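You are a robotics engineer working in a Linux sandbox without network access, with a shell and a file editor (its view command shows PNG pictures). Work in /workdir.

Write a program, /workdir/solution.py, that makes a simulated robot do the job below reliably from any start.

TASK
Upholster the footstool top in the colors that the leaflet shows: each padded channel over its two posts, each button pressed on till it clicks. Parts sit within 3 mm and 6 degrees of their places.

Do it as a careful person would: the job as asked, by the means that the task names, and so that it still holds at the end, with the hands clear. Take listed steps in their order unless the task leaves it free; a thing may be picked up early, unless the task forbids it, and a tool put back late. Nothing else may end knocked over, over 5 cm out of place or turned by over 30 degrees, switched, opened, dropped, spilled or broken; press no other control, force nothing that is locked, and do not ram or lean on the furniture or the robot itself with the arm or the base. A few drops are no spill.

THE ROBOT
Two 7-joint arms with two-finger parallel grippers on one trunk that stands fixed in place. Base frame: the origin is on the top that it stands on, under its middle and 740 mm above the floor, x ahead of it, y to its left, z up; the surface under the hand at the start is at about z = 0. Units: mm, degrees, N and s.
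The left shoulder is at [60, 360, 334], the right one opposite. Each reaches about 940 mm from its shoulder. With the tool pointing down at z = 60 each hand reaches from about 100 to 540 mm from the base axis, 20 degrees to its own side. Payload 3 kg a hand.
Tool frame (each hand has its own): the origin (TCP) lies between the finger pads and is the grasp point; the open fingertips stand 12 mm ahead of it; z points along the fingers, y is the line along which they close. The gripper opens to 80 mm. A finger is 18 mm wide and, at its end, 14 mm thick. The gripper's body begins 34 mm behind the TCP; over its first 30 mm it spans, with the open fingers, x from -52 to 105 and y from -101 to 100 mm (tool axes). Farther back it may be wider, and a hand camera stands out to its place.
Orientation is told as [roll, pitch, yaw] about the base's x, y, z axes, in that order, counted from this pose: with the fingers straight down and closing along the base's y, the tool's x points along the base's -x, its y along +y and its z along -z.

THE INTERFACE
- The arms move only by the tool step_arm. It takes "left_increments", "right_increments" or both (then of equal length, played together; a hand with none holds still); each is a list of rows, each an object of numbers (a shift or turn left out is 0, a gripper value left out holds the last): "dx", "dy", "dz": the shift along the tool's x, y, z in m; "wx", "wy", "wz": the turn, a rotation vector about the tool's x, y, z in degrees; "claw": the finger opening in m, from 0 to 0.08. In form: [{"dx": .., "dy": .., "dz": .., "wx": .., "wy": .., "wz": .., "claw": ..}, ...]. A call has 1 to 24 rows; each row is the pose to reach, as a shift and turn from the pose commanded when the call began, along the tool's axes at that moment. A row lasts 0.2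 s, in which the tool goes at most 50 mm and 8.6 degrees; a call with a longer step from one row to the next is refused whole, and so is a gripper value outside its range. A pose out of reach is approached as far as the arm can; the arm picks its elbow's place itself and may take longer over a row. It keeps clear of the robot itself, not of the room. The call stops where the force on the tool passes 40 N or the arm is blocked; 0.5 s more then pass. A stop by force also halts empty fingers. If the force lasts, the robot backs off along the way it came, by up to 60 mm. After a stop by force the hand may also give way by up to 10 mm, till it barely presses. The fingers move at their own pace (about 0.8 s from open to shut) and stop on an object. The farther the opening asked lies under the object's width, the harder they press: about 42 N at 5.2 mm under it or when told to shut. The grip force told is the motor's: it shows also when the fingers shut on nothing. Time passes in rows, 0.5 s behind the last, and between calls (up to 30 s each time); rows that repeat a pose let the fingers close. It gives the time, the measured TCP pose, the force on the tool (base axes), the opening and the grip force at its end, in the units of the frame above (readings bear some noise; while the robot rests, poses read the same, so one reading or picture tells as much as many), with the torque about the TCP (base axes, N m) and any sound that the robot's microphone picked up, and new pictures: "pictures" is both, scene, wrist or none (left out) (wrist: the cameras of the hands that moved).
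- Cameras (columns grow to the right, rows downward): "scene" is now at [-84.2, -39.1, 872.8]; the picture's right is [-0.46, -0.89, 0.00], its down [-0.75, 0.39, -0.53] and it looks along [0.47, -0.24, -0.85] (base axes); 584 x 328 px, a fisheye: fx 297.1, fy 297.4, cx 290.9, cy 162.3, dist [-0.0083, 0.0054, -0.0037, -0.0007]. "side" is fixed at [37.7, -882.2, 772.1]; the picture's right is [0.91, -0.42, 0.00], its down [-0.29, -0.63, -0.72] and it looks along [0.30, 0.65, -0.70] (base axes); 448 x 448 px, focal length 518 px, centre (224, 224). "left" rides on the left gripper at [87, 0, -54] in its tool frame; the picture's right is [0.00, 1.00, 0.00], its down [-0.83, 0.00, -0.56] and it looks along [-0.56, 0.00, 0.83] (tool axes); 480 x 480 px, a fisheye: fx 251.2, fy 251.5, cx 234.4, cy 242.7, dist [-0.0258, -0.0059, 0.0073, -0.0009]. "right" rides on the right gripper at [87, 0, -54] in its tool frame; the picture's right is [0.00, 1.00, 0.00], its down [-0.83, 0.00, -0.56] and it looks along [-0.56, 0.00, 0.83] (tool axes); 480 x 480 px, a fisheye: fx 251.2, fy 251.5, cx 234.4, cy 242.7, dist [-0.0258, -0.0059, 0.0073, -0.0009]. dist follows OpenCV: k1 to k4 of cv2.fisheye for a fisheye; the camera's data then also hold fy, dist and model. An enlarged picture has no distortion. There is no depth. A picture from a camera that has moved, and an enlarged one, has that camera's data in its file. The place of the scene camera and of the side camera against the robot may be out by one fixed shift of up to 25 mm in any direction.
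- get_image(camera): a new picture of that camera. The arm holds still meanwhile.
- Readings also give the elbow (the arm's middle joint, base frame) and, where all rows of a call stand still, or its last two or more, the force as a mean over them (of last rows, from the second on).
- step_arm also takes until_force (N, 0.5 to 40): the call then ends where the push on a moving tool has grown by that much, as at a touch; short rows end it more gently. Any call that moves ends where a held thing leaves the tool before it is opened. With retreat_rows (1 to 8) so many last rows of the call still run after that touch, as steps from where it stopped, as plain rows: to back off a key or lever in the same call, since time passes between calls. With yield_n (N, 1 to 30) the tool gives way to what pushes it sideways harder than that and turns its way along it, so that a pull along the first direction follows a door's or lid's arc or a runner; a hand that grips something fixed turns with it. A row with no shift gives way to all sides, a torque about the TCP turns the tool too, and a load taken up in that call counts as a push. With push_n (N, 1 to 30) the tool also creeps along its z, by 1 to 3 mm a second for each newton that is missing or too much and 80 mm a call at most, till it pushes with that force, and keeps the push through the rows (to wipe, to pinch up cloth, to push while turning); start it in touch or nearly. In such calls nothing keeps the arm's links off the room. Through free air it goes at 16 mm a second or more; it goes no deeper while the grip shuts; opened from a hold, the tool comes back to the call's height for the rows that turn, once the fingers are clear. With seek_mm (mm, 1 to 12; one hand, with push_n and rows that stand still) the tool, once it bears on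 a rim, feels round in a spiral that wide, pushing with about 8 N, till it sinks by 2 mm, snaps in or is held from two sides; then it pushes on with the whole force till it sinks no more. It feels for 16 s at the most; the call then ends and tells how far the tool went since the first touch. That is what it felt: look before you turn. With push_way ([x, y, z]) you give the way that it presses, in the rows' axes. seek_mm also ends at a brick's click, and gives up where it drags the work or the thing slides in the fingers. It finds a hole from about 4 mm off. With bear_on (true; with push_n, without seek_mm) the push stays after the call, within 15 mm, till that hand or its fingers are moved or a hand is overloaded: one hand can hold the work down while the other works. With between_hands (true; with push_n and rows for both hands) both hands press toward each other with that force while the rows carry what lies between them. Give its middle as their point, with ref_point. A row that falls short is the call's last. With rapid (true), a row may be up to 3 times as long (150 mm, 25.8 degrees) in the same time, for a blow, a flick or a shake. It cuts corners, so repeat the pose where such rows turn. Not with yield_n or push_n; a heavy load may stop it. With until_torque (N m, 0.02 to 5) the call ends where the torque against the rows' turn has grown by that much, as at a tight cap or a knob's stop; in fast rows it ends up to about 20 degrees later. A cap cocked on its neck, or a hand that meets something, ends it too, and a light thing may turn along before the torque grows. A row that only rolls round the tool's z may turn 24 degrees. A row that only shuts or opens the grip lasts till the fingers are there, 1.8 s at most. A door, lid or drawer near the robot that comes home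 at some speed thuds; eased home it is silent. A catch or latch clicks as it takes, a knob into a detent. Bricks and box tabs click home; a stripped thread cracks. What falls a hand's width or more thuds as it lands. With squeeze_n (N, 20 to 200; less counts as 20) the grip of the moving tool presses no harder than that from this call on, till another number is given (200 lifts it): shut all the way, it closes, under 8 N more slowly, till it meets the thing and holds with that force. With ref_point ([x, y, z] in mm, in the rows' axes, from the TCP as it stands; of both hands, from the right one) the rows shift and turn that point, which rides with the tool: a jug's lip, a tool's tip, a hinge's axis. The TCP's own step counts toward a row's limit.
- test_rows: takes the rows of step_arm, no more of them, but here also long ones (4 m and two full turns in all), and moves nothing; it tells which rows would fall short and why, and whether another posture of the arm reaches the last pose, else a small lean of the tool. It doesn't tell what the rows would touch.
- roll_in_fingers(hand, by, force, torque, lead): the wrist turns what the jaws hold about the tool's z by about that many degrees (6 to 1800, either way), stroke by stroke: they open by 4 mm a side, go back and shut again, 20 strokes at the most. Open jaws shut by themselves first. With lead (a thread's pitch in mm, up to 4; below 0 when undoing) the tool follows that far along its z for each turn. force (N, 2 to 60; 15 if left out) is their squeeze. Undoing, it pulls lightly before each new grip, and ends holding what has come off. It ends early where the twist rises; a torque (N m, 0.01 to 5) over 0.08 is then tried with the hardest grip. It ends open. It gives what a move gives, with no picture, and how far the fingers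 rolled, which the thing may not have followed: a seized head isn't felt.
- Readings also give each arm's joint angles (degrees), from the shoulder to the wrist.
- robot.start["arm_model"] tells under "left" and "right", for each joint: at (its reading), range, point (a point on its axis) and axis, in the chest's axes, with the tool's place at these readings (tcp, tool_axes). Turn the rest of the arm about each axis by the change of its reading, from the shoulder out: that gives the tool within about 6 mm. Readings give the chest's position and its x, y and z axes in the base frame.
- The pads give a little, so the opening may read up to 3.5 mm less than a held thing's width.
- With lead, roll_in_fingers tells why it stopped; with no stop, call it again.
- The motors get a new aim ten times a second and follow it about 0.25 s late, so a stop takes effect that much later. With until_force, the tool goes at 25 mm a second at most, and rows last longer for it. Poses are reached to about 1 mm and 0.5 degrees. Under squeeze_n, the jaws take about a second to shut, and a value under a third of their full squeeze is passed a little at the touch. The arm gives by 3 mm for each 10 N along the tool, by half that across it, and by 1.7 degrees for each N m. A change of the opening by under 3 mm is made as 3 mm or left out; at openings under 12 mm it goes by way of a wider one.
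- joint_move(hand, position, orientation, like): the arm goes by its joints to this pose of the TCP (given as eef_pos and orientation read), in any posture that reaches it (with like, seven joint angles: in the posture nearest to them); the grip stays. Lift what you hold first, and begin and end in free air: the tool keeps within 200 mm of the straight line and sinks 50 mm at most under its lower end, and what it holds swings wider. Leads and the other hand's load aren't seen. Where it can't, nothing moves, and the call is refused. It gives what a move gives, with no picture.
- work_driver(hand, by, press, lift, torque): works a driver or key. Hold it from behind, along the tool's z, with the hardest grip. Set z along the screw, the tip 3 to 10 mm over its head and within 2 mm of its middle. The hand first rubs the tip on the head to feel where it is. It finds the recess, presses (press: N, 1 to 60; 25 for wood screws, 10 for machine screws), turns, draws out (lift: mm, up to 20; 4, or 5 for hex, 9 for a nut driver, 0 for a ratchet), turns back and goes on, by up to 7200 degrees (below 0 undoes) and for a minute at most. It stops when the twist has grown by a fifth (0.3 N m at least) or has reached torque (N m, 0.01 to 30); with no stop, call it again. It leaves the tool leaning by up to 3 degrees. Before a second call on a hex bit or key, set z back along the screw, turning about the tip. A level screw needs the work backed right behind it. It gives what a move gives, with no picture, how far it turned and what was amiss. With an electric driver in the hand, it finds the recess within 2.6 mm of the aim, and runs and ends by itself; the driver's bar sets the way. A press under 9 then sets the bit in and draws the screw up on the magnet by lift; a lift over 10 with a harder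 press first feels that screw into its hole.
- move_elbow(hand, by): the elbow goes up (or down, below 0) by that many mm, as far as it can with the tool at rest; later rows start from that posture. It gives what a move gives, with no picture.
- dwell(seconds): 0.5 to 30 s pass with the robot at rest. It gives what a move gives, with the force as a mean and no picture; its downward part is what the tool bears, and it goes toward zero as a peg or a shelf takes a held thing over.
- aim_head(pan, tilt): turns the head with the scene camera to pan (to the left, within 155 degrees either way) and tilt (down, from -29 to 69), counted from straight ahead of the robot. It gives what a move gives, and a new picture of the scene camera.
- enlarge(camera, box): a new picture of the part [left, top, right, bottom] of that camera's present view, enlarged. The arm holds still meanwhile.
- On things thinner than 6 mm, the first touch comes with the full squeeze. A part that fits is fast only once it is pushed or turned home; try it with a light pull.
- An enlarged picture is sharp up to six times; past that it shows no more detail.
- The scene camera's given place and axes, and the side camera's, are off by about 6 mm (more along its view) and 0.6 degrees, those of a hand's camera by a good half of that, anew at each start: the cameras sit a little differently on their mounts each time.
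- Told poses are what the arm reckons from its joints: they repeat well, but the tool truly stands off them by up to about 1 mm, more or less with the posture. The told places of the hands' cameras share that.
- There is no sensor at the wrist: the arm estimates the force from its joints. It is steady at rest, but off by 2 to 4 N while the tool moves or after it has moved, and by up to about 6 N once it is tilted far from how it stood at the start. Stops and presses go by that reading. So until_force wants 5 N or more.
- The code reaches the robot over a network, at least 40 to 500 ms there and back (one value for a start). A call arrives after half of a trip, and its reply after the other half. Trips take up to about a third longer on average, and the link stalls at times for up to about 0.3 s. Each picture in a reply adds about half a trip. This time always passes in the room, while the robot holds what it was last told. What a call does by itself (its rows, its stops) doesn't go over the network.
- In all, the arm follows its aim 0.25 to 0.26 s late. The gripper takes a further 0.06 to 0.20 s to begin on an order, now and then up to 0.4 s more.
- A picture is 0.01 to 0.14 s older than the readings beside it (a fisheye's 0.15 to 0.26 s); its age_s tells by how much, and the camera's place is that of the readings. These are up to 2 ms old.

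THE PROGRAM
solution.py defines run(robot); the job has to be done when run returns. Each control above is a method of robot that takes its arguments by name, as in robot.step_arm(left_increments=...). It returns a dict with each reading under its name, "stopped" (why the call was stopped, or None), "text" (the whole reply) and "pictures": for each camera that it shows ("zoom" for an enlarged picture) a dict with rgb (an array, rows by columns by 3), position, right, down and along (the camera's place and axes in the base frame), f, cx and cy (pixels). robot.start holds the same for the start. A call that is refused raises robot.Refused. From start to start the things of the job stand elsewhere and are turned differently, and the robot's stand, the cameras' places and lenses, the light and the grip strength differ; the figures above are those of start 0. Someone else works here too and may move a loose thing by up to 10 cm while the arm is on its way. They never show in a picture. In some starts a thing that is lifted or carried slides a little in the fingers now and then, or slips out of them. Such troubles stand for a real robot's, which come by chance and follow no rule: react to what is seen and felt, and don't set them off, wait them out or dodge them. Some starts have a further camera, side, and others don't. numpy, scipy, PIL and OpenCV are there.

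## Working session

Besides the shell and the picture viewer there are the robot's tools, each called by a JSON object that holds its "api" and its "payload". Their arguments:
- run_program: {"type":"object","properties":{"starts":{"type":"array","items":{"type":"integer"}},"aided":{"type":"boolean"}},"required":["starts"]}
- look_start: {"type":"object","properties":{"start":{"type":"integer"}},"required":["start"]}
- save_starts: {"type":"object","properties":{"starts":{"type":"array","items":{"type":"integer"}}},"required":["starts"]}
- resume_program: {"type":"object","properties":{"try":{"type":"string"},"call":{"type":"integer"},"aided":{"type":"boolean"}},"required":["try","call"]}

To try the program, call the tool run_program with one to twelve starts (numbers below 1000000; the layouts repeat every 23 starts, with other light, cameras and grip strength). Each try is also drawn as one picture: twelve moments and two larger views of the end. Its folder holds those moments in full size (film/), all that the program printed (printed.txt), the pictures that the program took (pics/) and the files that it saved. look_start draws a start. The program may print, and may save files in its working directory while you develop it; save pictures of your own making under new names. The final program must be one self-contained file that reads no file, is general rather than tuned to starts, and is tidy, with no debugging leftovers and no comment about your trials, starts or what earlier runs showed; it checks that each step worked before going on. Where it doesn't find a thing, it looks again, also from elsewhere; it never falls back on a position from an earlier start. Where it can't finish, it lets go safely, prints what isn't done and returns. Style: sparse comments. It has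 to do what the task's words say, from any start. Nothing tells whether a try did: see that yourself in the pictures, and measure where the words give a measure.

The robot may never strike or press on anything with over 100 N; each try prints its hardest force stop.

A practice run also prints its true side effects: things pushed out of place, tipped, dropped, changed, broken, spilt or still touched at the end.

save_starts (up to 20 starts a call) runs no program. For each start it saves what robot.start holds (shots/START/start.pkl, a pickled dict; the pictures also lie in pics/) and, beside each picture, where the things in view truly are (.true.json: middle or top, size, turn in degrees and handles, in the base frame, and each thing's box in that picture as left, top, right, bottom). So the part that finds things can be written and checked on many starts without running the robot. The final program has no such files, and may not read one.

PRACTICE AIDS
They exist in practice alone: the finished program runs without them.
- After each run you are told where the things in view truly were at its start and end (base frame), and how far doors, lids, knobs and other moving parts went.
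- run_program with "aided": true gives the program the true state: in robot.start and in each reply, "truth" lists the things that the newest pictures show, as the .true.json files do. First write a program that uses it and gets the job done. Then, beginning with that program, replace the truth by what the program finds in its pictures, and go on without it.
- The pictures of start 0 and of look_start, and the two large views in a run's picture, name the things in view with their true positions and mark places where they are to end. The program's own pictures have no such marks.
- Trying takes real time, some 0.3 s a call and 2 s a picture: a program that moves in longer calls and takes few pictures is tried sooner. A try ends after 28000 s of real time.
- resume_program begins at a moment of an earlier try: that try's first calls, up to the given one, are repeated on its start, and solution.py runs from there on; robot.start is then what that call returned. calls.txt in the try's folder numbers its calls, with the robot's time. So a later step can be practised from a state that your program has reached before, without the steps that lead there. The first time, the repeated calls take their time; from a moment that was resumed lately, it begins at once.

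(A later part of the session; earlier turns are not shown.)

```bash
cd /workdir; cat src/f_job.py
```

```text
class Pilot:
    """Moves the arms about, clear of what is on the bench."""

    def __init__(self, robot):
        self.rig, self.bench = Rig(robot), Bench()
        self.arms = self.rig.arms
        self.barred = []

    def space(self, arm, spot=None, opening=None, load=None, taking=None, placing=False):
        """With a spot, the other arm is taken to be parked for work there."""
        rig, bench, other = self.rig, self.bench, self.rig.other(arm)
        q = rig.angles(other) if spot is None else parking(other, spot, rig.angles(other))
        centres, radii = other.balls(q[None], other.riding(rig.width(other), other.held))
        blocks, work = bench.fixtures() + bench.loose(taking) + bench.unsure(), bench.work()
        if not placing:
            blocks, work = blocks + work, [taking.block()] if taking else []
        return Space(arm, blocks, (centres[0], radii), opening or rig.width(arm), load or arm.held, work)

    def way(self, arm, goals, load, opening, limit=50, stretch=25, **purpose):
        goals = np.array([goal for goal in goals if not any(
            arm is who and apart(goal, T) < 30 and np.abs(goal - T)[:3, :3].max() < .2 for who, T in self.barred)])
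        if len(goals):
            spot = goals[:, :3, 3].mean(0)
            way = self.space(arm, spot, opening, load, **purpose).way(goals, self.rig.angles(arm), limit, stretch)
            return way and replace(way, spot=spot)

    def leave(self, arm):
        """Back out to free air."""
        if arm.way_out:
            legs, arm.way_out = arm.way_out, arm.way_out[-1:]
            self.rig.move(arm, *legs, step=15, hold=0)
            arm.way_out = []

    def go(self, arm, q):
        self.leave(arm)
        if np.abs(self.rig.angles(arm) - q).max() < .02:
            return
        for _ in range(4):
            route = self.space(arm).route(self.rig.angles(arm), q)
            if route and all(self.rig.follow(arm, node) for node in route):
                return
        raise NoRoute(f'the {arm.name} arm finds no clear route')

    def travel(self, arm, q, spot):
        """To the posture, for work at the spot; the other arm makes room first."""
        rig, other = self.rig, self.rig.other(arm)
        self.leave(arm)
        wait = parking(other, spot, rig.angles(other))
        if np.abs(rig.angles(other) - wait).max() > .1:
            if self.space(other).free(wait[None]) < 0 or apart(rig.pose(arm), frame(other.points[0])) < 330:
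                self.go(arm, PARKED[0])
            self.go(other, wait)
        self.go(arm, q)
        rig.call('dwell', seconds=.5)

    def enter(self, arm, way):
        try:
            self.travel(arm, way.q, way.spot)
            if not self.rig.reaches(arm, way.near, way.goal):
                raise NoRoute(f'the {arm.name} arm would fall short')
        except NoRoute:
            self.barred.append((arm, way.goal))
            raise

    def reach_any(self, options, spot):
        """Goes to the first (arm, posture) that has a route; gives that arm, or None."""
        for arm, q in options[:3]:
            with suppress(NoRoute):
                self.travel(arm, q, spot)
                return arm

    def visit(self, arm, poses):
        """Goes to one of the poses in free air, if it can."""
        postures = self.space(arm, poses[0][:3, 3]).postures(poses, self.rig.angles(arm), 12)[0]
        return self.reach_any([(arm, q) for q in postures], poses[0][:3, 3])


class Observer(Pilot):
    """Finds things with the cameras on the hands."""
    OVERVIEWS = ((260, -40, 410), 22), ((300, 120, 410), -25), ((300, -200, 410), 20), ((380, 0, 410), 70)
    AROUND = np.r_[[(0, 0, 0)], ring(230, 0, 4)]

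    def __init__(self, robot):
        super().__init__(robot)
        self.design, self.missed = None, []

    def look(self, arm):
        view = self.rig.view(arm)
        self.bench.note(view)
        return view

    def get_bearings(self):
        rig, bench, views = self.rig, self.bench, []
        for arm in self.arms:
            pose = rig.pose(arm)
            rig.move(arm, shifted(pose, (0, 0, max(0, 410 - pose[2, 3]))), step=35)
        views += [rig.view(arm) for arm in self.arms]
        for arm, (position, yaw) in itertools.product(self.arms, self.OVERVIEWS):
            if self.visit(arm, [tool(position, yaw, -5)]):
                views.append(rig.view(arm))
                leaflet, fit = find_leaflet(views[-1:])
                board, match = find_board(views[-1:])
                if fit > .75 and match > .6:
                    bench.leaflet, bench.board, bench.wall = leaflet, board, find_wall(views, leaflet)[0]
                    break
        else:
            raise Trouble('the leaflet and the board are not both in sight')
        for arm in self.arms:
            views += self.calibrate(arm)
        views += self.read_leaflet()
        facing = [v for v in views if apply(inverse(face_of(bench.leaflet)), v.eye)[2] > 100]
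        bench.leaflet = find_leaflet(facing, bench.leaflet)[0]
        bench.wall = find_wall(views, bench.leaflet)[0]
        for view in views:
            bench.note(view)

    def view_over(self, arm, height, turns, shift=0):
        """Takes a view from over the board, with the hand turned away from all earlier turns; or None."""
        yaws = [yaw for yaw in range(0, 360, 20) if all(abs((yaw - used + 180) % 360 - 180) > 35 for used in turns)]
        poses = [tool((*self.bench.board[:2, 3], height), yaw) @ frame((shift, 0, 0)) for yaw in yaws]
        if poses and self.visit(arm, poses):
            turns.append(yaw_of(self.rig.pose(arm)))
            return self.rig.view(arm)

    def calibrate(self, arm):
        """Finds how the hand's camera sits, from views of the posts at several heights and turns."""
        bench, views = self.bench, []
        for lift in (0, 25, 50):
            turns = []
            views += [view for height, shift in ((260, 0), (135, -60), (135, 20), (90, 0), (135, -40), (190, -30))
                      if (view := self.view_over(arm, height + lift, turns, shift))]
            if len(views) < 4:
                continue
            board = find_board(views, (), find_board(views[-1:], (), bench.board, 120)[0], 10)[0]
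            for reach in (12, 4):
                tips = [tip for view in views for tip in find_tips(view, board, bench.open_posts(), reach)[0]]
                board, errors = fit_board(tips, board, 5, arm) if len(tips) >= 15 else (board, [9])
            if np.percentile(errors, 80) < 1.3:
                bench.board = board
                return views
            arm.correction, views = frame(), []
        raise Trouble(f'the {arm.name} camera does not make out the posts')

    def refind_board(self):
        bench, turns = self.bench, []
        for height, arm in itertools.product((230, 300, 170), self.arms):
            view = self.view_over(arm, height, turns)
            if view:
                known = bench.board
                for guess in (known, find_board([view], bench.fitted(), known, 130)[0]):
                    bench.board = guess
                    if bench.track([view], 12, 3) and bench.track([view], 4, 1):
                        bench.board_moved = False
                        return bench.note(view)
                bench.board = known
        raise Trouble('the board is not in sight')

    def read_leaflet(self):
        """Reads the colours from close by; gives the views."""
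        bench, views = self.bench, []
        for x, y, z in ((100, -110, 240), (0, -120, 280), (140, -160, 300), (60, -200, 330), (150, -90, 220)):
            poses = [bench.leaflet @ tool((x, y, z), 90 + turn, -15) for turn in (0, -20, 20)]
            arm = next((arm for arm in self.arms[::-1] if self.visit(arm, poses)), None)
            if arm:
                views.append(self.rig.view(arm))
                self.design = read_design(views[-1], find_leaflet(views[-1:], bench.leaflet)[0])
                if self.design:
                    return views
        raise Trouble('the leaflet cannot be read')

    def vantage(self, spot, poses, worth):
        """Goes to that of the tool poses whose view is worth most; gives the arm, or None."""
        rig, options = self.rig, []
        for arm in self.arms:
            space, now = self.space(arm, spot), rig.angles(arm)
            q, index = space.postures(poses[space.hand(poses, TRANSIT).min(-1) > 2], now, 3)
            for q in q[np.sort(np.unique(index, return_index=True)[1])][:40]:
                effort = 3 + is_parked(now) + space.effort(q[None], now)[0]
                options.append((worth(rig.preview(arm, q)) / effort, arm, q))
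        options.sort(key=lambda option: -option[0])
        return self.reach_any([(arm, q) for value, arm, q in options if value > 0], spot)

    def scout(self):
        """Takes the look that promises most."""
        bench = self.bench
        for _ in range(4):
            worth = bench.wanted()
            cells, worth = bench.CELLS[worth > worth.max() / 100], worth[worth > worth.max() / 100]
            spots = cells[rng.choice(len(cells), 30, p=worth / worth.sum())]
            spot = max(spots, key=lambda spot: worth[np.linalg.norm(cells - spot, axis=1) < 200].sum())
            poses = np.array([tool(spot + (*rng.normal(0, 130, 2), rng.uniform(180, 330)), rng.uniform(0, 360),
                                   rng.normal(0, 10)) for _ in range(150)])
            arm = self.vantage(spot, poses, lambda view: worth[bench.well_seen(view, cells)].sum())
            bench.unseen[np.linalg.norm(bench.CELLS - spot, axis=1) < 150] *= .6
            if arm:
                return self.look(arm)
        raise Trouble('there is nowhere to look from')

    def locate(self, kind, colour):
        """The known parts of that sort, the surest first; looks around until there is one."""
        for looks in range(14):
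            parts = sorted((p for p in self.bench.parts if (p.kind, p.colour) == (kind, colour)), key=lambda p: -p.score)
            if parts and parts[0].score > .3 - .03 * looks:
                return [p for p in parts if p.score > parts[0].score / 4]
            self.scout()
        self.bench.upset(Part(kind, colour, self.bench.board))
        raise Trouble(f'no {colour} {kind} is in sight')

    def survey(self, spot, radius, distance):
        """Up to three views of the ground within that radius of the spot, from different sides."""
        views, solids = [], self.bench.solids()

        def worth(view):
            ray = view.eye - spot
            new = min([np.linalg.norm(unit(ray) - unit(v.eye - spot)) for v in views] + [.8])
            shown = view.sees(spot + ring(radius, 8), solids).mean()
            return view.faces(spot) * shown * (new - .15) * min(1, distance / np.linalg.norm(ray)) ** 2

        for _ in range(3):
            poses = []
            for side, steep, far in rng.uniform((0, 48, .95), (360, 70, 1.4), (160, 3)):
                pose = tool((0, 0, 0), side + 180 + rng.normal(0, 25), rng.normal(0, 12))
                eye = spot + apply(frame(yaw=side, pitch=-steep), (far * distance, 0, 0))
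                poses.append(shifted(pose, eye - apply(pose, self.arms[0].mount[:3, 3])))
            arm = self.vantage(spot, np.array(poses), worth)
            if not arm:
                break
            views.append(self.rig.view(arm))
        return views

    def examine(self, part):
        """Finds how a stray part lies, looking further afield if need be; tells whether it was found."""
        bench, kind, passed = self.bench, part.kind, []

        def find(views, spot, reach):
            if len(views) < 2:
                return None, 0
            supports, fixtures = bench.work() + bench.loose(), MAST + FEET + bench.fixtures() + passed
            return find_fallen(views, kind, part.colour, spot, reach, supports, fixtures)

        for spot in (*part.pose[:2, 3], 42) + self.AROUND:
            views = self.survey(spot, 100, 250) if distances(bench.fixtures(), spot).min() > 0 else []
            for _ in range(3):
                pose, score = find(views, spot, 160)
                if score < .27:
                    break
                middle = centred(kind, pose)[:3, 3]
                close = self.survey(middle, *((12, 140) if kind == 'button' else (70, 190)))
                exact, score = find((close + views)[:max(3, len(close))], middle, 24 if kind == 'button' else 40)
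                if score > .4 - .02 * len(passed):
                    part.pose, part.score = exact, 1.
                    for view in views[-1:] + close[-1:]:
                        bench.note(view)
                    return True
                passed.append(Part(kind, part.colour, pose).block())
            if bench.accounted(kind, part.colour):
                break
        return False

    def sight(self, arm, part, reach):
        """Looks at the part from close by and corrects its pose."""
        bench, planned, view = self.bench, part.pose, self.look(arm)
        for guess in (planned, part.pose) if part in bench.parts else ():
            if part.kind == 'channel':
                pose = find_channel(view, guess, part.colour, reach, [(reach, reach, 4, reach / 2, .1)])
            else:
                pose = find_button(view, guess, part.colour, grid(*[np.arange(-reach, reach, .4)] * 2).reshape(-1, 3))
            if pose is not None:
                turn = (yaw_of(pose) - yaw_of(planned) + 90) % 180 - 90 if part.kind == 'channel' else 0
                part.pose, part.score = frame((*pose[:2, 3], 0), yaw_of(planned) + turn), 2.5
                if abs(pose[2, 3]) < 2.2:
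                    return
                bench.upset(part)
                raise Trouble(f'the {part} does not lie as it should')
        bench.lose(part)
        if any(apart(planned, pose) < 15 for pose in self.missed):
            bench.upset(part)
        self.missed.append(planned)
        raise Trouble(f'the {part} is not where it was')

    def check_load(self, arm, view):
        """Measures how the part sits in the fingers."""
        held, hand = arm.held, self.rig.pose(arm)
        pose = hand @ held.pose
        if held.kind == 'channel':
            pose = find_channel(view, pose, held.colour, 8, [(.3, 5, .2, .3, .1), (.3, 5, 3, .3, 4)])
        else:
            shifts = grid(np.arange(-1, 1.1, .25), np.arange(-7, 7, .15)).reshape(-1, 3) @ pose[:3, :3].T
            pose = find_button(view, pose, held.colour, shifts, hand[:3, 1])
        if pose is None:
            raise Trouble(f'the {held} has shifted in the fingers')
        held.pose = inverse(hand) @ pose


class Handler(Observer):
    """Takes parts up and puts them down."""

    def __init__(self, robot):
        super().__init__(robot)
        self.costs = {}

    def placing(self, arm, grip, seat):
        """The cost of bringing a part to its seat in that grip; None if it can't be done."""
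        pose, load = self.bench.board @ seat, grip.load()
        key = arm.name, grip, tuple(np.round(pose[:2, 3] / 5)), len(self.barred)
< truncated lines 308-401 >
...ems():
                goals, space = start @ pushes, self.space(arm, start[:3, 3], opening, taking=part)
                costs = np.maximum(space.squeeze(goals), space.squeeze(shifted(goals, slide))) - min(room, 8) / 2
                options += [(costs[k], arm, goals[k], opening, slide) for k in np.argsort(costs)[:4] if costs[k] < 50]
        for _, arm, goal, opening, slide in sorted(options, key=lambda option: option[0])[:60]:
            way = self.way(arm, [goal], None, opening, taking=part)
            if way:
                return arm, way, opening, slide

    def nudge(self, part):
        """Slides a part that no hand can grip along the mat, with one finger."""
        rig, plan = self.rig, self.plan_nudge(part)
        if not plan:
            self.scout()
            raise Trouble(f'no hand gets at the {part}')
        arm, way, opening, slide = plan
        self.approach(arm, way, opening)
        way = self.home_in(arm, part, way)
        self.descend(arm, part, way, 2.5)
        rig.move(arm, shifted(way.goal, slide), step=5, until_force=12)
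        moved = (rig.pose(arm) - way.goal)[:3, 3] * (1, 1, 0)
        part.pose = shifted(part.pose, moved - 4 * unit(moved))
        arm.way_out = [shifted(T, moved - 4 * unit(moved)) for T in (way.goal, way.near)] + [way.gate]
        self.leave(arm)
        self.look(arm)

    def plan_rescue(self, part):
        """The arm, the way and the opening for taking a stray part so that it can be set down more upright."""
        goals, drawbacks, widths = holds(part)
        loads = [Part(part.kind, part.colour, inverse(goal) @ part.pose) for goal in goals]
        riding = self.arms[0].riding(OPENING[part.kind])
        drawbacks, options = drawbacks + [uprighting(load, riding)[0].min() for load in loads], []
        for arm, opening in itertools.product(self.arms, (76, 66, 48) if part.kind == 'channel' else (40, 33)):
            costs = drawbacks + ramp(opening - widths, 14, 6) + .25 * is_parked(self.rig.angles(arm))
            tight = self.space(arm, part.pose[:3, 3], opening, taking=part).squeeze(goals)
            options += [(costs[k] + tight[k], costs[k], k, arm, opening)
                        for k in np.flatnonzero(np.isfinite(tight) & (opening - widths > 6))]
        best, limit, tried = None, 60, set()
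        for least, cost, k, arm, opening in sorted(options, key=lambda option: option[0]):
            key = arm.name, *np.round(goals[k][:3, :3].ravel(), 2), *np.round(goals[k][:2, 3] / 20)
            if least + .3 < limit and key not in tried and len(tried) < (60 if best else 400):
                tried.add(key)
                way = self.way(arm, goals[k:k + 1], loads[k], opening, limit - cost, 45, taking=part)
                if way:
                    best, limit = (arm, way, opening), cost + way.cost
        return best

    def rescue(self, part):
        """Takes a stray part up and lays it on the mat, as nearly upright as one move gets it."""
        rig, bench = self.rig, self.bench
        plan = self.plan_rescue(part)
        if not plan:
            bench.upset(part)
            raise Trouble(f'no hand gets at the {part}')
        arm, way, opening = plan
        self.approach(arm, way, opening)
        bench.upset(part)
        self.descend(arm, part, way, 3.5)
        self.grasp(arm, part, *((26, 62) if part.kind == 'channel' else (21, 29)))
        bench.strays.remove(part)
        part.pose, arm.held = inverse(rig.pose(arm)) @ part.pose, part
        part.pose[1, 3] -= centred(part.kind, part.pose)[1, 3]
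        rig.move(arm, way.near, step=6, hold=0, until_force=22)
        if np.linalg.norm((rig.pose(arm) - way.near)[:3, 3]) > 8:
            self.barred.append((arm, way.goal))
            bench.upset(self.release(arm))
            raise Trouble(f'the {part} is caught')
        bench.upset(self.set_down(arm))

    def release(self, arm):
        part = self.rig.unhand(arm)
        self.rig.jaws(arm, self.rig.width(arm) + 9)
        return part

    def landing(self, arm, takers):
        """The best way to lay the held part on the mat, and its pose there; with takers, for one of them."""
        held, opening = arm.held, self.rig.width(arm) + 9
        spots = self.bench.free_spots(held.kind, self.rig.pose(arm)[:3, 3])
        best, limit = None, 50
        for extra, tipped in [(0, frame())] if takers else releases(held, arm.riding(opening)):
            for rank, spot in enumerate(spots):
                cost = extra + rank / 6
                if cost + 1 > limit:
                    break
                way = self.way(arm, tool_goals(spot, held, tipped), held, opening, limit - cost, 25 if takers else 45)
                if way and takers:
                    cost += min((least - takers[0][0] + onward.cost for least, taker, grip in takers if (
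                        onward := self.way(taker, tool_goals(spot, grip.load()), grip.load(), grip.opening))), default=99)
                if way and cost + way.cost < limit:
                    best, limit = (way, spot), cost + way.cost
        return best

    def set_down(self, arm, takers=()):
        """Lays the held part on the mat, and gives it."""
        rig = self.rig
        for _ in range(4):
            landing = self.landing(arm, takers)
            if not landing:
                self.scout()
                continue
            way, spot = landing
            self.enter(arm, way)
            self.look(arm)
            if distances(self.bench.work() + self.bench.loose(), replace(arm.held, pose=spot).balls()[:, :3]).min() > 22:
                arm.way_out = [way.near, way.gate]
                above = way.near if takers else shifted(way.goal, (0, 0, 20))
                rig.move(arm, way.near, above, step=12, hold=0)
                rig.move(arm, shifted(way.goal, (0, 0, -1)), step=3, until_force=7)
                part = self.release(arm)
                part.pose = levelled(part.pose) if takers else spot
                self.leave(arm)
                return part
        raise Trouble(f'there is no room to lay the {arm.held} down')

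    def fetch(self, kind, colour, seat):
        """Takes such a part in a grip that suits the seat; gives the arm."""
        for detour in (2.5, 6, 50, 50):
            parts, takers = self.locate(kind, colour), self.takers(kind, seat)
            if not takers:
                self.barred.clear()
                raise Trouble(f'no hand gets the {colour} {kind} to its place')
            part, plan = next(((p, plan) for p in parts if (plan := self.plan(p, seat, takers[0][0] + detour))), (None, None))
            if not plan:
                self.nudge(parts[0])
                continue
            arm, grip, way, direct = plan
            self.pick(arm, part, grip, way)
            if direct:
                return arm
            self.bench.parts.append(self.set_down(arm, takers))
        raise Trouble(f'no grip on the {colour} {kind} suits its place')

    def line_up(self, arm, seat, height):
        """Brings the held part over the seat, by sight; gives the tool's pose for the seat."""
        rig, bench, views = self.rig, self.bench, []
        for _ in range(5):
            views.append(rig.view(arm))
            self.check_load(arm, views[-1])
            bench.board_moved = not bench.track(views[-2:])
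            if bench.board_moved and len(views) > 1:
                raise Trouble('the posts are not where they were')
            aim = bench.board @ seat @ inverse(arm.held.pose)
            hover = shifted(aim, (0, 0, height - seat[2, 3]))
            if np.linalg.norm((hover - rig.pose(arm))[:3, 3]) < 2.5 and not bench.board_moved:
                return aim
            if self.space(arm, placing=True).hand(np.array([hover, aim]), CLOSE).min() < -2:
                raise Trouble('the board calls for another approach')
            arm.way_out = [shifted(aim, (0, 0, 70))]
            rig.move(arm, hover, step=12, hold=2)
        raise Trouble(f'the {arm.held} does not settle over its place')

    def lower(self, arm, aim, enough):
        """Lowers the held part till it bears on something; tells whether its underside got down to that height."""
        rig, last = self.rig, np.inf
        for force in (7, 9, 12, 15):
            now = rig.pose(arm)
            start = shifted(aim, (0, 0, now[2, 3] - aim[2, 3])) if force == 7 else now
            rig.move(arm, start, shifted(start, (0, 0, aim[2, 3] - 1 - start[2, 3])), step=3, until_force=force)
            height = (rig.pose(arm) @ arm.held.pose)[2, 3]
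            if height < enough or height > last - .4:
                break
            last = height
        return height < enough

    def thread(self, arm, seat):
        """Lowers the held part onto its posts and lets go; gives it."""
        rig, bench, held = self.rig, self.bench, arm.held
        way = self.way(arm, tool_goals(bench.board @ seat, held), held, OPENING[held.kind], placing=True)
        if not way:
            raise Trouble(f'the {held} cannot be brought to its place in this grip')
        self.enter(arm, way)
        seat = seat @ frame(yaw=yaw_of(inverse(bench.board) @ way.goal @ held.pose))
        height, threaded = (TIP_Z + 8, 38) if held.kind == 'channel' else (TIP_Z + 24, 46.5)
        for miss in (0, 2, -2, 4, -4):
            aim = self.line_up(arm, seat, height)
            aim = shifted(aim, miss * (aim @ held.pose)[:3, 1])
            arm.way_out = [shifted(aim, (0, 0, 70))]
            rig.move(arm, shifted(aim, (0, 0, TIP_Z + 6 - seat[2, 3])), step=8, hold=0)
            if self.lower(arm, aim, threaded):
                return self.release(arm)
            rig.move(arm, shifted(aim, (0, 0, height - seat[2, 3])), step=10, hold=2)
        raise Trouble(f'the {held} does not go on')

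    def press(self, arm, top, force):
        """Presses on the point with shut fingers; gives the height at which they stopped."""
        rig = self.rig
        lowest = np.array([(x, 0, FINGERTIP) for x in (-9, 9)])
        goal = rig.pose(arm)
        goal[:3, 3] = top - (0, 0, apply(goal, lowest)[:, 2].min() - goal[2, 3])
        rig.move(arm, shifted(rig.pose(arm), (0, 0, goal[2, 3] + 10 - rig.pose(arm)[2, 3])), step=10, hold=0)
        if rig.width(arm) > 3:
            rig.jaws(arm, 0)
        arm.way_out = [shifted(goal, (0, 0, 50))]
        rig.move(arm, shifted(goal, (0, 0, 6)), step=10, hold=0)
        rig.move(arm, shifted(goal, (0, 0, -4 - force / 3)), step=1.5, hold=0, until_force=force)
        return apply(rig.pose(arm), lowest)[:, 2].min()


class Job(Handler):
    def lay_channel(self, slot):
        bench, colour = self.bench, self.design['channel'][slot]
        seat = bench.seat('channel', slot)
        arm = self.fetch('channel', colour, seat)
        part = self.thread(arm, seat)
        bench.channels[slot] = colour
        self.leave(arm)
        view = self.look(arm)
        bench.board_moved = not bench.track([view])
        if find_tips(view, levelled(bench.board), {2 * slot: True, 2 * slot + 1: True}, 5)[1]:
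            bench.channels[slot] = None
            bench.upset(part)
            raise Trouble(f'the posts do not show in the {part}')

    def fit_button(self, post):
        bench, colour = self.bench, self.design['button'][post]
        seat = bench.seat('button', post)
        arm = self.fetch('button', colour, seat)
        clicks = self.rig.clicks
        part = self.thread(arm, seat)
        top = apply(bench.board @ seat, (0, 0, SIZE['button'][2]))
        for force in (12, 20, 30):
            height = self.press(arm, top, force)
            if self.rig.clicks > clicks or force == 30 and abs(height - top[2]) < 1.2:
                bench.buttons[post] = colour
                return self.leave(arm)
        bench.upset(part)
        raise Trouble(f'the {part} does not click')

    def settle(self, part):
        """A stray part is no longer one if it lies upright on the mat or is home on its posts."""
        bench = self.bench
        fitted = bench.channels if part.kind == 'channel' else bench.buttons
        home = part.kind == 'channel' or self.rig.clicks > sum(map(bool, fitted))
        for number, colour in enumerate(self.design[part.kind]):
            if home and colour == part.colour and part.distance(bench.board @ bench.seat(part.kind, number)) < 6:
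                fitted[number] = colour
                return bench.strays.remove(part)
        if part.distance(levelled(part.pose)) < 5.5:
            part.pose, part.score = levelled(part.pose), 2.
            bench.strays.remove(part)
            bench.parts.append(part)

    def let_go(self):
        for arm in self.arms:
            self.leave(arm)
            if arm.held:
                self.bench.upset(self.set_down(arm))

    def recover(self):
        """Empties the hands, and gets every stray part upright onto the mat."""
        bench = self.bench
        self.costs = {}
        self.let_go()
        while bench.strays:
            part = min(bench.strays, key=lambda p: p.score)
            if part.score and part.rescues >= 8:
                raise Trouble(f'the {part} cannot be set upright')
            if part.score:
                part.rescues += 1
                self.rescue(part)
            elif self.examine(part):
                self.settle(part)
            else:
                bench.strays.remove(part)
                bench.suspect(part.pose[:3, 3])
        if bench.board_moved:
            self.refind_board()

    def persist(self, step, tries):
        for _ in range(tries):
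            try:
                return step()
            except Slipped as slip:
                print(slip)
                self.bench.upset(slip.part)
            except Trouble as trouble:
                print(trouble)

    def fit(self, kind, number):
        self.recover()
        if kind == 'channel' and not self.bench.channels[number]:
            self.lay_channel(number)
        if kind == 'button' and not self.bench.buttons[number]:
            self.fit_button(number)

    def undone(self):
        return [(kind, number) for kind, fitted in (('channel', self.bench.channels), ('button', self.bench.buttons))
                for number, colour in enumerate(fitted) if not colour]

    def withdraw(self):
        self.let_go()
        for arm in self.arms:
            self.go(arm, PARKED[0])

    def work(self):
        self.persist(self.get_bearings, 3)
        for tries in (6, 6, 6) if self.design else ():
            for kind, number in self.undone():
                if kind == 'channel' or all(self.bench.channels):
                    self.persist(lambda: self.fit(kind, number), tries)
        self.persist(self.withdraw, 4)


def run(robot):
    job = Job(robot)
    job.work()
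    undone = [f'{kind} {number + 1}' for kind, number in job.undone()]
    print('Not done: ' + ', '.join(undone) if undone else 'The footstool top is upholstered.')
```

```bash
cd /workdir; sed -n 300,405p src/f_job.py
```

```text
    def __init__(self, robot):
        super().__init__(robot)
        self.costs = {}

    def placing(self, arm, grip, seat):
        """The cost of bringing a part to its seat in that grip; None if it can't be done."""
        pose, load = self.bench.board @ seat, grip.load()
        key = arm.name, grip, tuple(np.round(pose[:2, 3] / 5)), len(self.barred)
        if key not in self.costs:
            way = self.way(arm, tool_goals(pose, load), load, grip.opening, placing=True)
            self.costs[key] = way and way.cost
        return self.costs[key]

    def takers(self, kind, seat):
        """For each arm that gets a part to the seat: the least cost, the arm and the grip; the cheapest first."""
        found = []
        for arm in self.arms:
            best = 50, arm, None
            for grip in GRIPS[kind]:
                if grip.places and not grip.side and 2 * grip.penalty + .3 < min([best[0]] + [f[0] + 3 for f in found]):
                    cost = self.placing(arm, grip, seat)
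                    if cost and cost + 2 * grip.penalty < best[0]:
                        best = cost + 2 * grip.penalty, arm, grip
            found.append(best)
        return sorted((f for f in found if f[2]), key=lambda f: f[0])

    def plan(self, part, seat, detour):
        """The cheapest way to take the part, and whether it can go straight on to its seat from that grip."""
        best, limit = None, 50
        for grip, arm in itertools.product(GRIPS[part.kind], self.arms):
            if grip.penalty + .3 > limit:
                break
            base, load = grip.penalty + .25 * is_parked(self.rig.angles(arm)), grip.load(swept=False)
            way = self.way(arm, tool_goals(part.pose, load), load, grip.opening, limit - base, taking=part)
            if way:
                onward = grip.places and self.placing(arm, replace(grip, side=0), seat)
                direct = bool(onward) and onward + grip.penalty < detour
                cost = base + way.cost + 1.5 + (onward + grip.penalty - detour if direct else 0)
                if cost < limit:
                    best, limit = (arm, grip, way, direct), cost
        return best

    def approach(self, arm, way, opening):
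        self.leave(arm)
        if abs(self.rig.width(arm) - opening) > 1.5:
            self.rig.jaws(arm, opening)
        self.enter(arm, way)

    def home_in(self, arm, part, way):
        """From the gate to just over the part, by sight; gives the corrected way."""
        planned = part.pose
        for reach in (14, 6):
            self.sight(arm, part, reach)
            near, goal = (part.pose @ inverse(planned) @ T for T in (way.near, way.goal))
            slack = self.space(arm, taking=part).hand(np.array([near, goal]), CLOSE).min()
            if slack < -1 or apart(goal, way.goal) > 25:
                raise Trouble(f'the {part} calls for another approach')
            arm.way_out = [way.gate]
            if reach > 6:
                self.rig.move(arm, near, step=12, hold=2)
        return replace(way, near=near, goal=goal)

    def descend(self, arm, part, way, short):
        arm.way_out = [way.near, way.gate]
        self.rig.move(arm, way.near, way.goal, step=5, until_force=9)
        if np.linalg.norm((self.rig.pose(arm) - way.goal)[:3, 3]) > short:
            self.barred.append((arm, way.goal))
            raise Trouble(f'the hand does not get down to the {part}')

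    def grasp(self, arm, part, least, most):
        rig, opening = self.rig, self.rig.width(arm)
        rig.jaws(arm, 0)
        if not least < rig.width(arm) < most:
            rig.jaws(arm, opening)
            raise Trouble(f'the grip on the {part} is wrong')

    def pick(self, arm, part, grip, way):
        rig, width = self.rig, SIZE[part.kind][0]
        self.approach(arm, way, grip.opening)
        self.descend(arm, part, self.home_in(arm, part, way), 2.5)
        self.grasp(arm, part, width - 4.3, width + 1.7)
        self.bench.take(part)
        in_hand = inverse(rig.pose(arm)) @ part.pose
        arm.held = grip.load(part.colour)
        arm.held.pose[[0, 2], 3] = in_hand[[0, 2], 3]
        self.check_load(arm, rig.view(arm))
        self.leave(arm)

    def plan_nudge(self, part):
        """The arm, the way, the opening and the slide that bring the part to where there is most room for a grip."""
        bench, options = self.bench, []
        others, loads = bench.solids() + bench.loose(part), [grip.load() for grip in GRIPS[part.kind][:12]]
        for arm, turn in itertools.product(self.arms, range(0, 360, 180 if part.kind == 'channel' else 4)):
            start = part.pose @ frame(yaw=turn)
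            slide = SLIDE[part.kind] * start[:3, 1]
            track = [replace(part, pose=shifted(start, share * slide)).balls() for share in (0, .5, 1)]
            gaps = [(distances(others, balls[:, :3]).min(1) - balls[:, 3]).min() for balls in track]
            if min(gaps) < min(0, gaps[0] - 2):
                continue
            grips = np.array([goal for load in loads for goal in tool_goals(shifted(start, slide), load)[::1 + 2 * (part.kind == 'button')]])
            room = self.space(arm, start[:3, 3], OPENING[part.kind], taking=part).hand(grips, CLOSE)[:, :3].min(1).max()
            for opening, pushes in PUSHES[part.kind].items():
                goals, space = start @ pushes, self.space(arm, start[:3, 3], opening, taking=part)
                costs = np.maximum(space.squeeze(goals), space.squeeze(shifted(goals, slide))) - min(room, 8) / 2
                options += [(costs[k], arm, goals[k], opening, slide) for k in np.argsort(costs)[:4] if costs[k] < 50]
        for _, arm, goal, opening, slide in sorted(options, key=lambda option: option[0])[:60]:
```

```bash
cd /workdir; cat src/c_stray.py; cat dev/w10.py
```

```text
def unit(vectors):
    return vectors / (np.linalg.norm(vectors, axis=-1, keepdims=True) + 1e-9)


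def ring(radius, z, every=3):
    return np.c_[radius * COMPASS[::every], np.full(len(COMPASS) // every, z)]


HULL = {'channel': SHAPE['channel'], 'button': np.r_[SHAPE['button'], ring(11.5, .3, 1)]}
SKIN = {'channel': np.r_[SHAPE['channel'][::3], grid((-22, 0, 22), (-45, -15, 15, 45), 2).reshape(-1, 3),
                         grid((-24, 24), (-45, -15, 15, 45), 20).reshape(-1, 3), grid([0], (-45, 0, 45), 31)[:, 0]],
        'button': HULL['button'][::7]}
# Points on the covered faces, and their outward normals.
FACES = {'channel': [(grid((-14, 14), np.linspace(-70, 70, 6), z).reshape(-1, 3), (0, 0, n)) for z, n in ((31, 1), (0, -1))]
         + [(grid([27 * n], np.linspace(-66, 66, 7), 15).reshape(-1, 3), (n, 0, 0)) for n in (-1, 1)],
         'button': [(np.r_[ring(7, 14), ring(2, 14, 6)], (0, 0, 1)), (ring(13, 7, 1), ring(1, 0, 1))]}
# Middles of round marks, the radii inside and outside their edges, the way they face, and whether there is an edge.
MARKS = {'channel': [((0, y, z), radii, n, True) for y in EYELETS for z, n in ((29.1, 1), (-1.3, -1))
                     for radii in ((5.8, 8.8), (1.5, 11))],
         'button': [((0, 0, 0), (1.5, 6.5), -1, True), ((0, 0, 14), (1.5, 6.5), 1, False)]}


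def silhouettes(view, kind, poses, count):
    """For each pose, pixels spread evenly on the part's outline; and the outward normals there."""
    points = carried(poses, HULL[kind]) - view.eye
    along = unit(points.mean(1))
    right = unit(np.cross(view.pose[:3, 1], along))
    flat = points.astype(np.float32) @ np.stack([right, np.cross(along, right), along], -1).astype(np.float32)
    flat = flat[..., :2] / flat[..., 2:]
    rows, outermost = np.arange(len(poses))[:, None], (COMPASS.astype(np.float32) @ flat.transpose(0, 2, 1)).argmax(-1)
    corners, flat = points[rows, outermost], flat[rows, outermost]
    lengths = np.linalg.norm(np.roll(flat, -1, 1) - flat, axis=-1) + 1e-9
    ends = lengths.cumsum(1)
    marks = ends[:, -1:] * (np.arange(count) + .5) / count
    leg = (marks[..., None] > ends[:, None]).sum(-1)
    back = ((ends[rows, leg] - marks) / lengths[rows, leg])[..., None]
    pixels = view.project(view.eye + back * corners[rows, leg] + (1 - back) * corners[rows, (leg + 1) % len(COMPASS)])
    return pixels, unit(np.roll(pixels, -1, 1) - np.roll(pixels, 1, 1))[..., ::-1] * (1, -1)


def contrast(a, b):
    step = np.linalg.norm(a - b, axis=-1)
    return step / (step + .06)


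def likeness(view, kind, colour, poses, blur=1.):
    """For each pose, how well the part's outline, faces and marks agree with the picture."""
    pixels, normals = silhouettes(view, kind, poses, 40 if kind == 'channel' else 20)
    tones, eyes = cv2.GaussianBlur(view.tones, (0, 0), .6 * blur), carried(inverse(poses), view.eye[None])
    deep, inner, outer = (at_pixels(tones, pixels + side * blur * normals) for side in (-2.6, -1, 1))
    shown = at_pixels(view.clear, pixels)
    edges = np.log(np.maximum(contrast(inner, outer) - .3 * contrast(deep, inner), 0) + .05)
    edges = np.exp(((edges * shown).sum(1) - 1.5) / (shown.sum(1) + .5))
    cloth, area = 0, 1e-3
    for points, normal in FACES[kind]:
        world = carried(poses, points)
        weights = np.maximum(0, (unit(eyes - points) * normal).sum(-1) - .1) * view.sample(view.clear, world)
        cloth = cloth + (weights * view.sample(view.like(colour), world)).sum(1)
        area = area + weights.sum(1)
    marks, facing = .15, .3
    for middle, radii, side, sharp in MARKS[kind]:
        edge = contrast(*(view.sample(tones, carried(poses, middle + ring(r, 0))) for r in radii))
        weight = np.maximum(0, side * unit(eyes[:, 0] - middle)[:, 2] - .3)
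        marks, facing = marks + weight * (edge if sharp else .75 - edge).mean(1), facing + weight
    return edges * (.25 + .75 * cloth / area) * (.5 + marks / facing)


def centred(kind, poses, sign=1):
    """From the frames of the underside to those of the middle; or back."""
    return poses @ frame((0, 0, sign * SIZE[kind][2] / 2))


def likely_places(views, kind, colour, spot, reach, blocks):
    """Frames in which a patch of the part's size and colour stands out."""
    step, levels = (3, (9, 23, 37, 54)) if kind == 'button' else (9, (18, 32, 46, 60, 74))
    ticks = np.arange(-reach, reach, step)
    spots = np.concatenate([grid(ticks + spot[0], ticks + spot[1], z) for z in levels])
    cloths = [view.clear * np.maximum(view.like(colour), view.like('metal') * (kind == 'button')) for view in views]
    spots = spots[np.mean([view.sample(cv2.blur(cloth, (5, 5)), spots) for view, cloth in zip(views, cloths)], 0) > .45]
    if not len(spots):
        return []
    gaps = np.concatenate([distances(blocks, chunk).min(1) for chunk in np.array_split(spots, 1 + len(spots) // 4000)])
    spots = spots[(gaps > 4) & (np.minimum(gaps, spots[:, 2]) < (18 if kind == 'button' else 60))]
    if kind == 'button':
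        inner, outer, turns = np.r_[ring(5, 0, 4), [(0, 0, 0)]], ring(19, 0, 2), [frame()]
    else:
        inner, outer = grid((-11, 11), (-68, -22, 22, 68)).reshape(-1, 3), outline(40, 100, 0, 4) * (1, .9, 1)
        turns = [frame(yaw=yaw, roll=roll) for yaw in range(0, 180, 12) for roll in (0, -25, 25)]
    poses, scores = [], []
    for turn in turns if len(spots) else ():
        score = 0
        for view, cloth in zip(views, cloths):
            inside, outside = (view.project(spots[:, None] + apply(turn, points)) for points in (inner, outer))
            around = contrast(np.median(at_pixels(view.tones, inside), 1, keepdims=True), at_pixels(view.tones, outside))
            score = score + at_pixels(cloth, inside).mean(1) ** 2 * np.exp(np.log(around + .02).mean(1))
        best = np.argsort(-score)[:3000 // len(turns)]
        poses, scores = poses + [shifted(turn, p) for p in spots[best]], scores + list(score[best])
    chosen = []
    for k in np.argsort(scores)[::-1]:
        marks = apply(poses[k], inner[[0, -1]])
        if len(chosen) < 12 and all(np.abs(marks - apply(T, inner[[0, -1]])).max() > 14 for T in chosen):
            chosen.append(poses[k])
    return chosen


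def find_fallen(views, kind, colour, spot, reach, supports, fixtures):
    """The pose of a part that lies anyhow within reach of the spot, and how well it fits."""
    def fit(middles, blur):
        poses = centred(kind, middles, -1)
        seen = np.array([view.sees(middles[:, :3, 3], supports + fixtures) for view in views])
        fits = np.array([likeness(view, kind, colour, poses, blur) for view in views])
        points = carried(poses, SKIN[kind])
        gaps = np.minimum(distances(supports, points).min(-1), points[..., 2])
        sunk = np.maximum(0, -2 - np.minimum(gaps, distances(fixtures, points).min(-1))).mean(1)
        tipping = np.abs(np.degrees(np.arccos(poses[:, 2, 2:3].clip(-1, 1))) - (0, 90, 101, 180)).min(1)
        odd = .1 * sunk + .015 * np.maximum(0, gaps.min(1) - .5) + (kind == 'button') * .06 * tipping / (tipping + 15)
        return (fits * seen).sum(0) / np.maximum(seen.sum(0), .8 * len(views)) - odd

    if kind == 'button':
        turns = [frame(), frame(roll=180)] + [frame(yaw=yaw, roll=roll) for yaw in range(0, 360, 45) for roll in (35, 90)]
        spread = np.array([2, 2, 3, 14, 14, 0])
    else:
        turns, spread = [frame(pitch=roll) for roll in range(0, 360, 30)], np.array([4, 7, 5, 5, 12, 4])
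    places = likely_places(views, kind, colour, spot, reach, supports + fixtures)
    if not places:
        return None, 0
    best = np.array([place @ turn for place in places for turn in turns])
    for share, blur, kept in ([(1, 2.5, 80), (1, 2.5, 50)] + [(.7, 2, 30)] * 3 + [(.4, 1.3, 16)] * 4
                              + [(.2, 1, 8)] * 4 + [(.1, 1, 3)] * 2):
        count = max(8, 500 // len(best))
        noise = share * spread * rng.standard_normal((len(best), count, 6)) * (rng.random((len(best), count, 6)) < .6)
        noise[:, 0] = 0
        tries = np.repeat(best, count, 0) @ motions(noise.reshape(-1, 6))
        scores = fit(tries, blur).reshape(len(best), count)
        order = np.argsort(-scores.max(1))[:kept]
        best = tries[order * count + scores.argmax(1)[order]]
    return centred(kind, best[0], -1), scores.max()


@cache
def hold_choices(kind):
    """Poses of the tool about a part's middle; their drawbacks, and how far the fingers reach below the middle."""
    if kind == 'channel':
        choices = ((0, 180), (0, -12, 12, -24, 24, -35, 35), (0, -12, 15, -25, 30, 45),
                   (0, -25, 25, -45, 45, -64, 64), (10, 4, -2))
    else:
        choices = range(0, 360, 15), [0], (0, -12, 12, -22, -29, 25, 38, 50), (0, -4, 4), (8, 4.2, 2, 0)
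    choices = np.array(list(itertools.product(*choices)), float)
    poses = [frame(yaw=turn, pitch=roll) @ tool((0, shift, fingertip_depth(lean) - depth), 90, lean)
             for turn, roll, lean, shift, depth in choices]
    _, roll, lean, shift, depth = choices.T
    off_centre = np.abs(shift) / 50 + (10 - depth) / 7 if kind == 'channel' else np.abs(shift) / 6 + (1 - depth / 8) ** 2 * 2
    return np.array(poses), np.abs(roll) / 25 + np.abs(lean) / 40 + off_centre, depth


def holds(part):
    """Poses of the tool for taking a part that lies anyhow; their drawbacks, and the part's width between the jaws."""
    poses, drawbacks, depth = hold_choices(part.kind)
    middle, hull = centred(part.kind, part.pose), HULL[part.kind] @ part.pose[:3, :3].T
    slope = math.degrees(math.asin(np.clip(middle[2, 1], -1, 1))) * (part.kind == 'channel')
    goals = frame(middle[:3, 3], yaw_of(middle), 0, slope) @ poses
    across = np.abs(goals[:, :3, 1] @ middle[:3, :3])
    askew = np.degrees(np.arcsin(np.minimum(1, across[:, 2] if part.kind == 'button' else across[:, ::2].min(1))))
    fair = (askew < (28 if part.kind == 'button' else 46)) & (depth < middle[2, 3] - part.pose[2, 3] - hull[:, 2].min() - 2.3)
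    widths = np.ptp(goals[:, :3, 1] @ hull.T, axis=1)
    return goals[fair], (drawbacks + askew / (8 if part.kind == 'button' else 14))[fair], widths[fair]


TILTS = [(lean, roll) for lean in range(-100, 101, 5) for roll in (0, -20, 20, -40, 40) if abs(lean) <= 30 or not roll]
TILTED = np.array([frame(pitch=lean, roll=roll) @ DOWN for lean, roll in TILTS])


def uprighting(held, riding):
    """For each of the tool's tilts, the cost of letting the part go on the mat like that; and how far it would drop."""
    up = TILTED[:, 2, :3]
    balls = np.r_[riding, [(0, 0, -200, 62)]]
    spare = np.where((balls[:, 2] > -35), 1, 5)
    lowest = (up @ apply(held.pose, HULL[held.kind]).T).min(1)
    drop = np.maximum(0, lowest - (up @ balls[:, :3].T - balls[:, 3] - spare).min(1))
    left = np.degrees(np.arccos((up @ held.pose[:3, 2]).clip(-1, 1)))
    left = np.minimum(left, 130)
    return left / 30 + (left / 40) ** 2 + 5 * ramp(left, 85, 97) + drop / 3 + np.abs(TILTS) @ (1 / 50, 1 / 20), drop


def releases(held, riding):
    """The best poses at which to let the part go, in the frame where it would come to rest; with their costs."""
    costs, drops = uprighting(held, riding)
    for k in np.argsort(costs)[:6]:
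        pose = TILTED[k] @ held.pose
        pose = inverse(levelled(pose)) @ pose
        hull = apply(pose, HULL[held.kind])
        foot = hull[:, 2].argmin()
        along = HULL[held.kind][foot, 1] - hull[foot, 1] if held.kind == 'channel' else 0
        yield costs[k] - costs.min(), shifted(pose, (0, along, drops[k] - hull[foot, 2]))
exec(open('/workdir/dev/ld.py').read())
for run in sys.argv[1:]:
    L=load2(run)
    for l in L:
        for f in l.get('finds',[]):
            if f['kind']!='button': continue
            vs=[setup(L[n]) for n in f['ids']]
            for v in vs: v.__dict__.pop('clear',None)
            fx=MAST+FEET+f['fixtures'][len(MAST+FEET):]
            P,s=find_fallen(vs,'button',f['colour'],f['spot'],f['reach'],f['supports'],fx)
            ts=[t for n in f['ids'] for t in L[n]['truth'] or [] if 'button' in t['name']]
            if P is None: print(run[4:],f['ids'][0],'none'); continue
            c=centred('button',P)[:3,3]; t=min(ts,key=lambda t:np.linalg.norm(t['centre']-c)); e=np.linalg.norm(t['centre']-c)
            print(run[9:],f['ids'][0],f['colour'],f['reach'],'TRUE' if e<7 else 'false','%.2f (was %.2f) e%.1f tilt %d/%d'%(s,f['score'],e,np.degrees(np.arccos(P[2,2].clip(-1,1))),t['tilt']),flush=True)
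```

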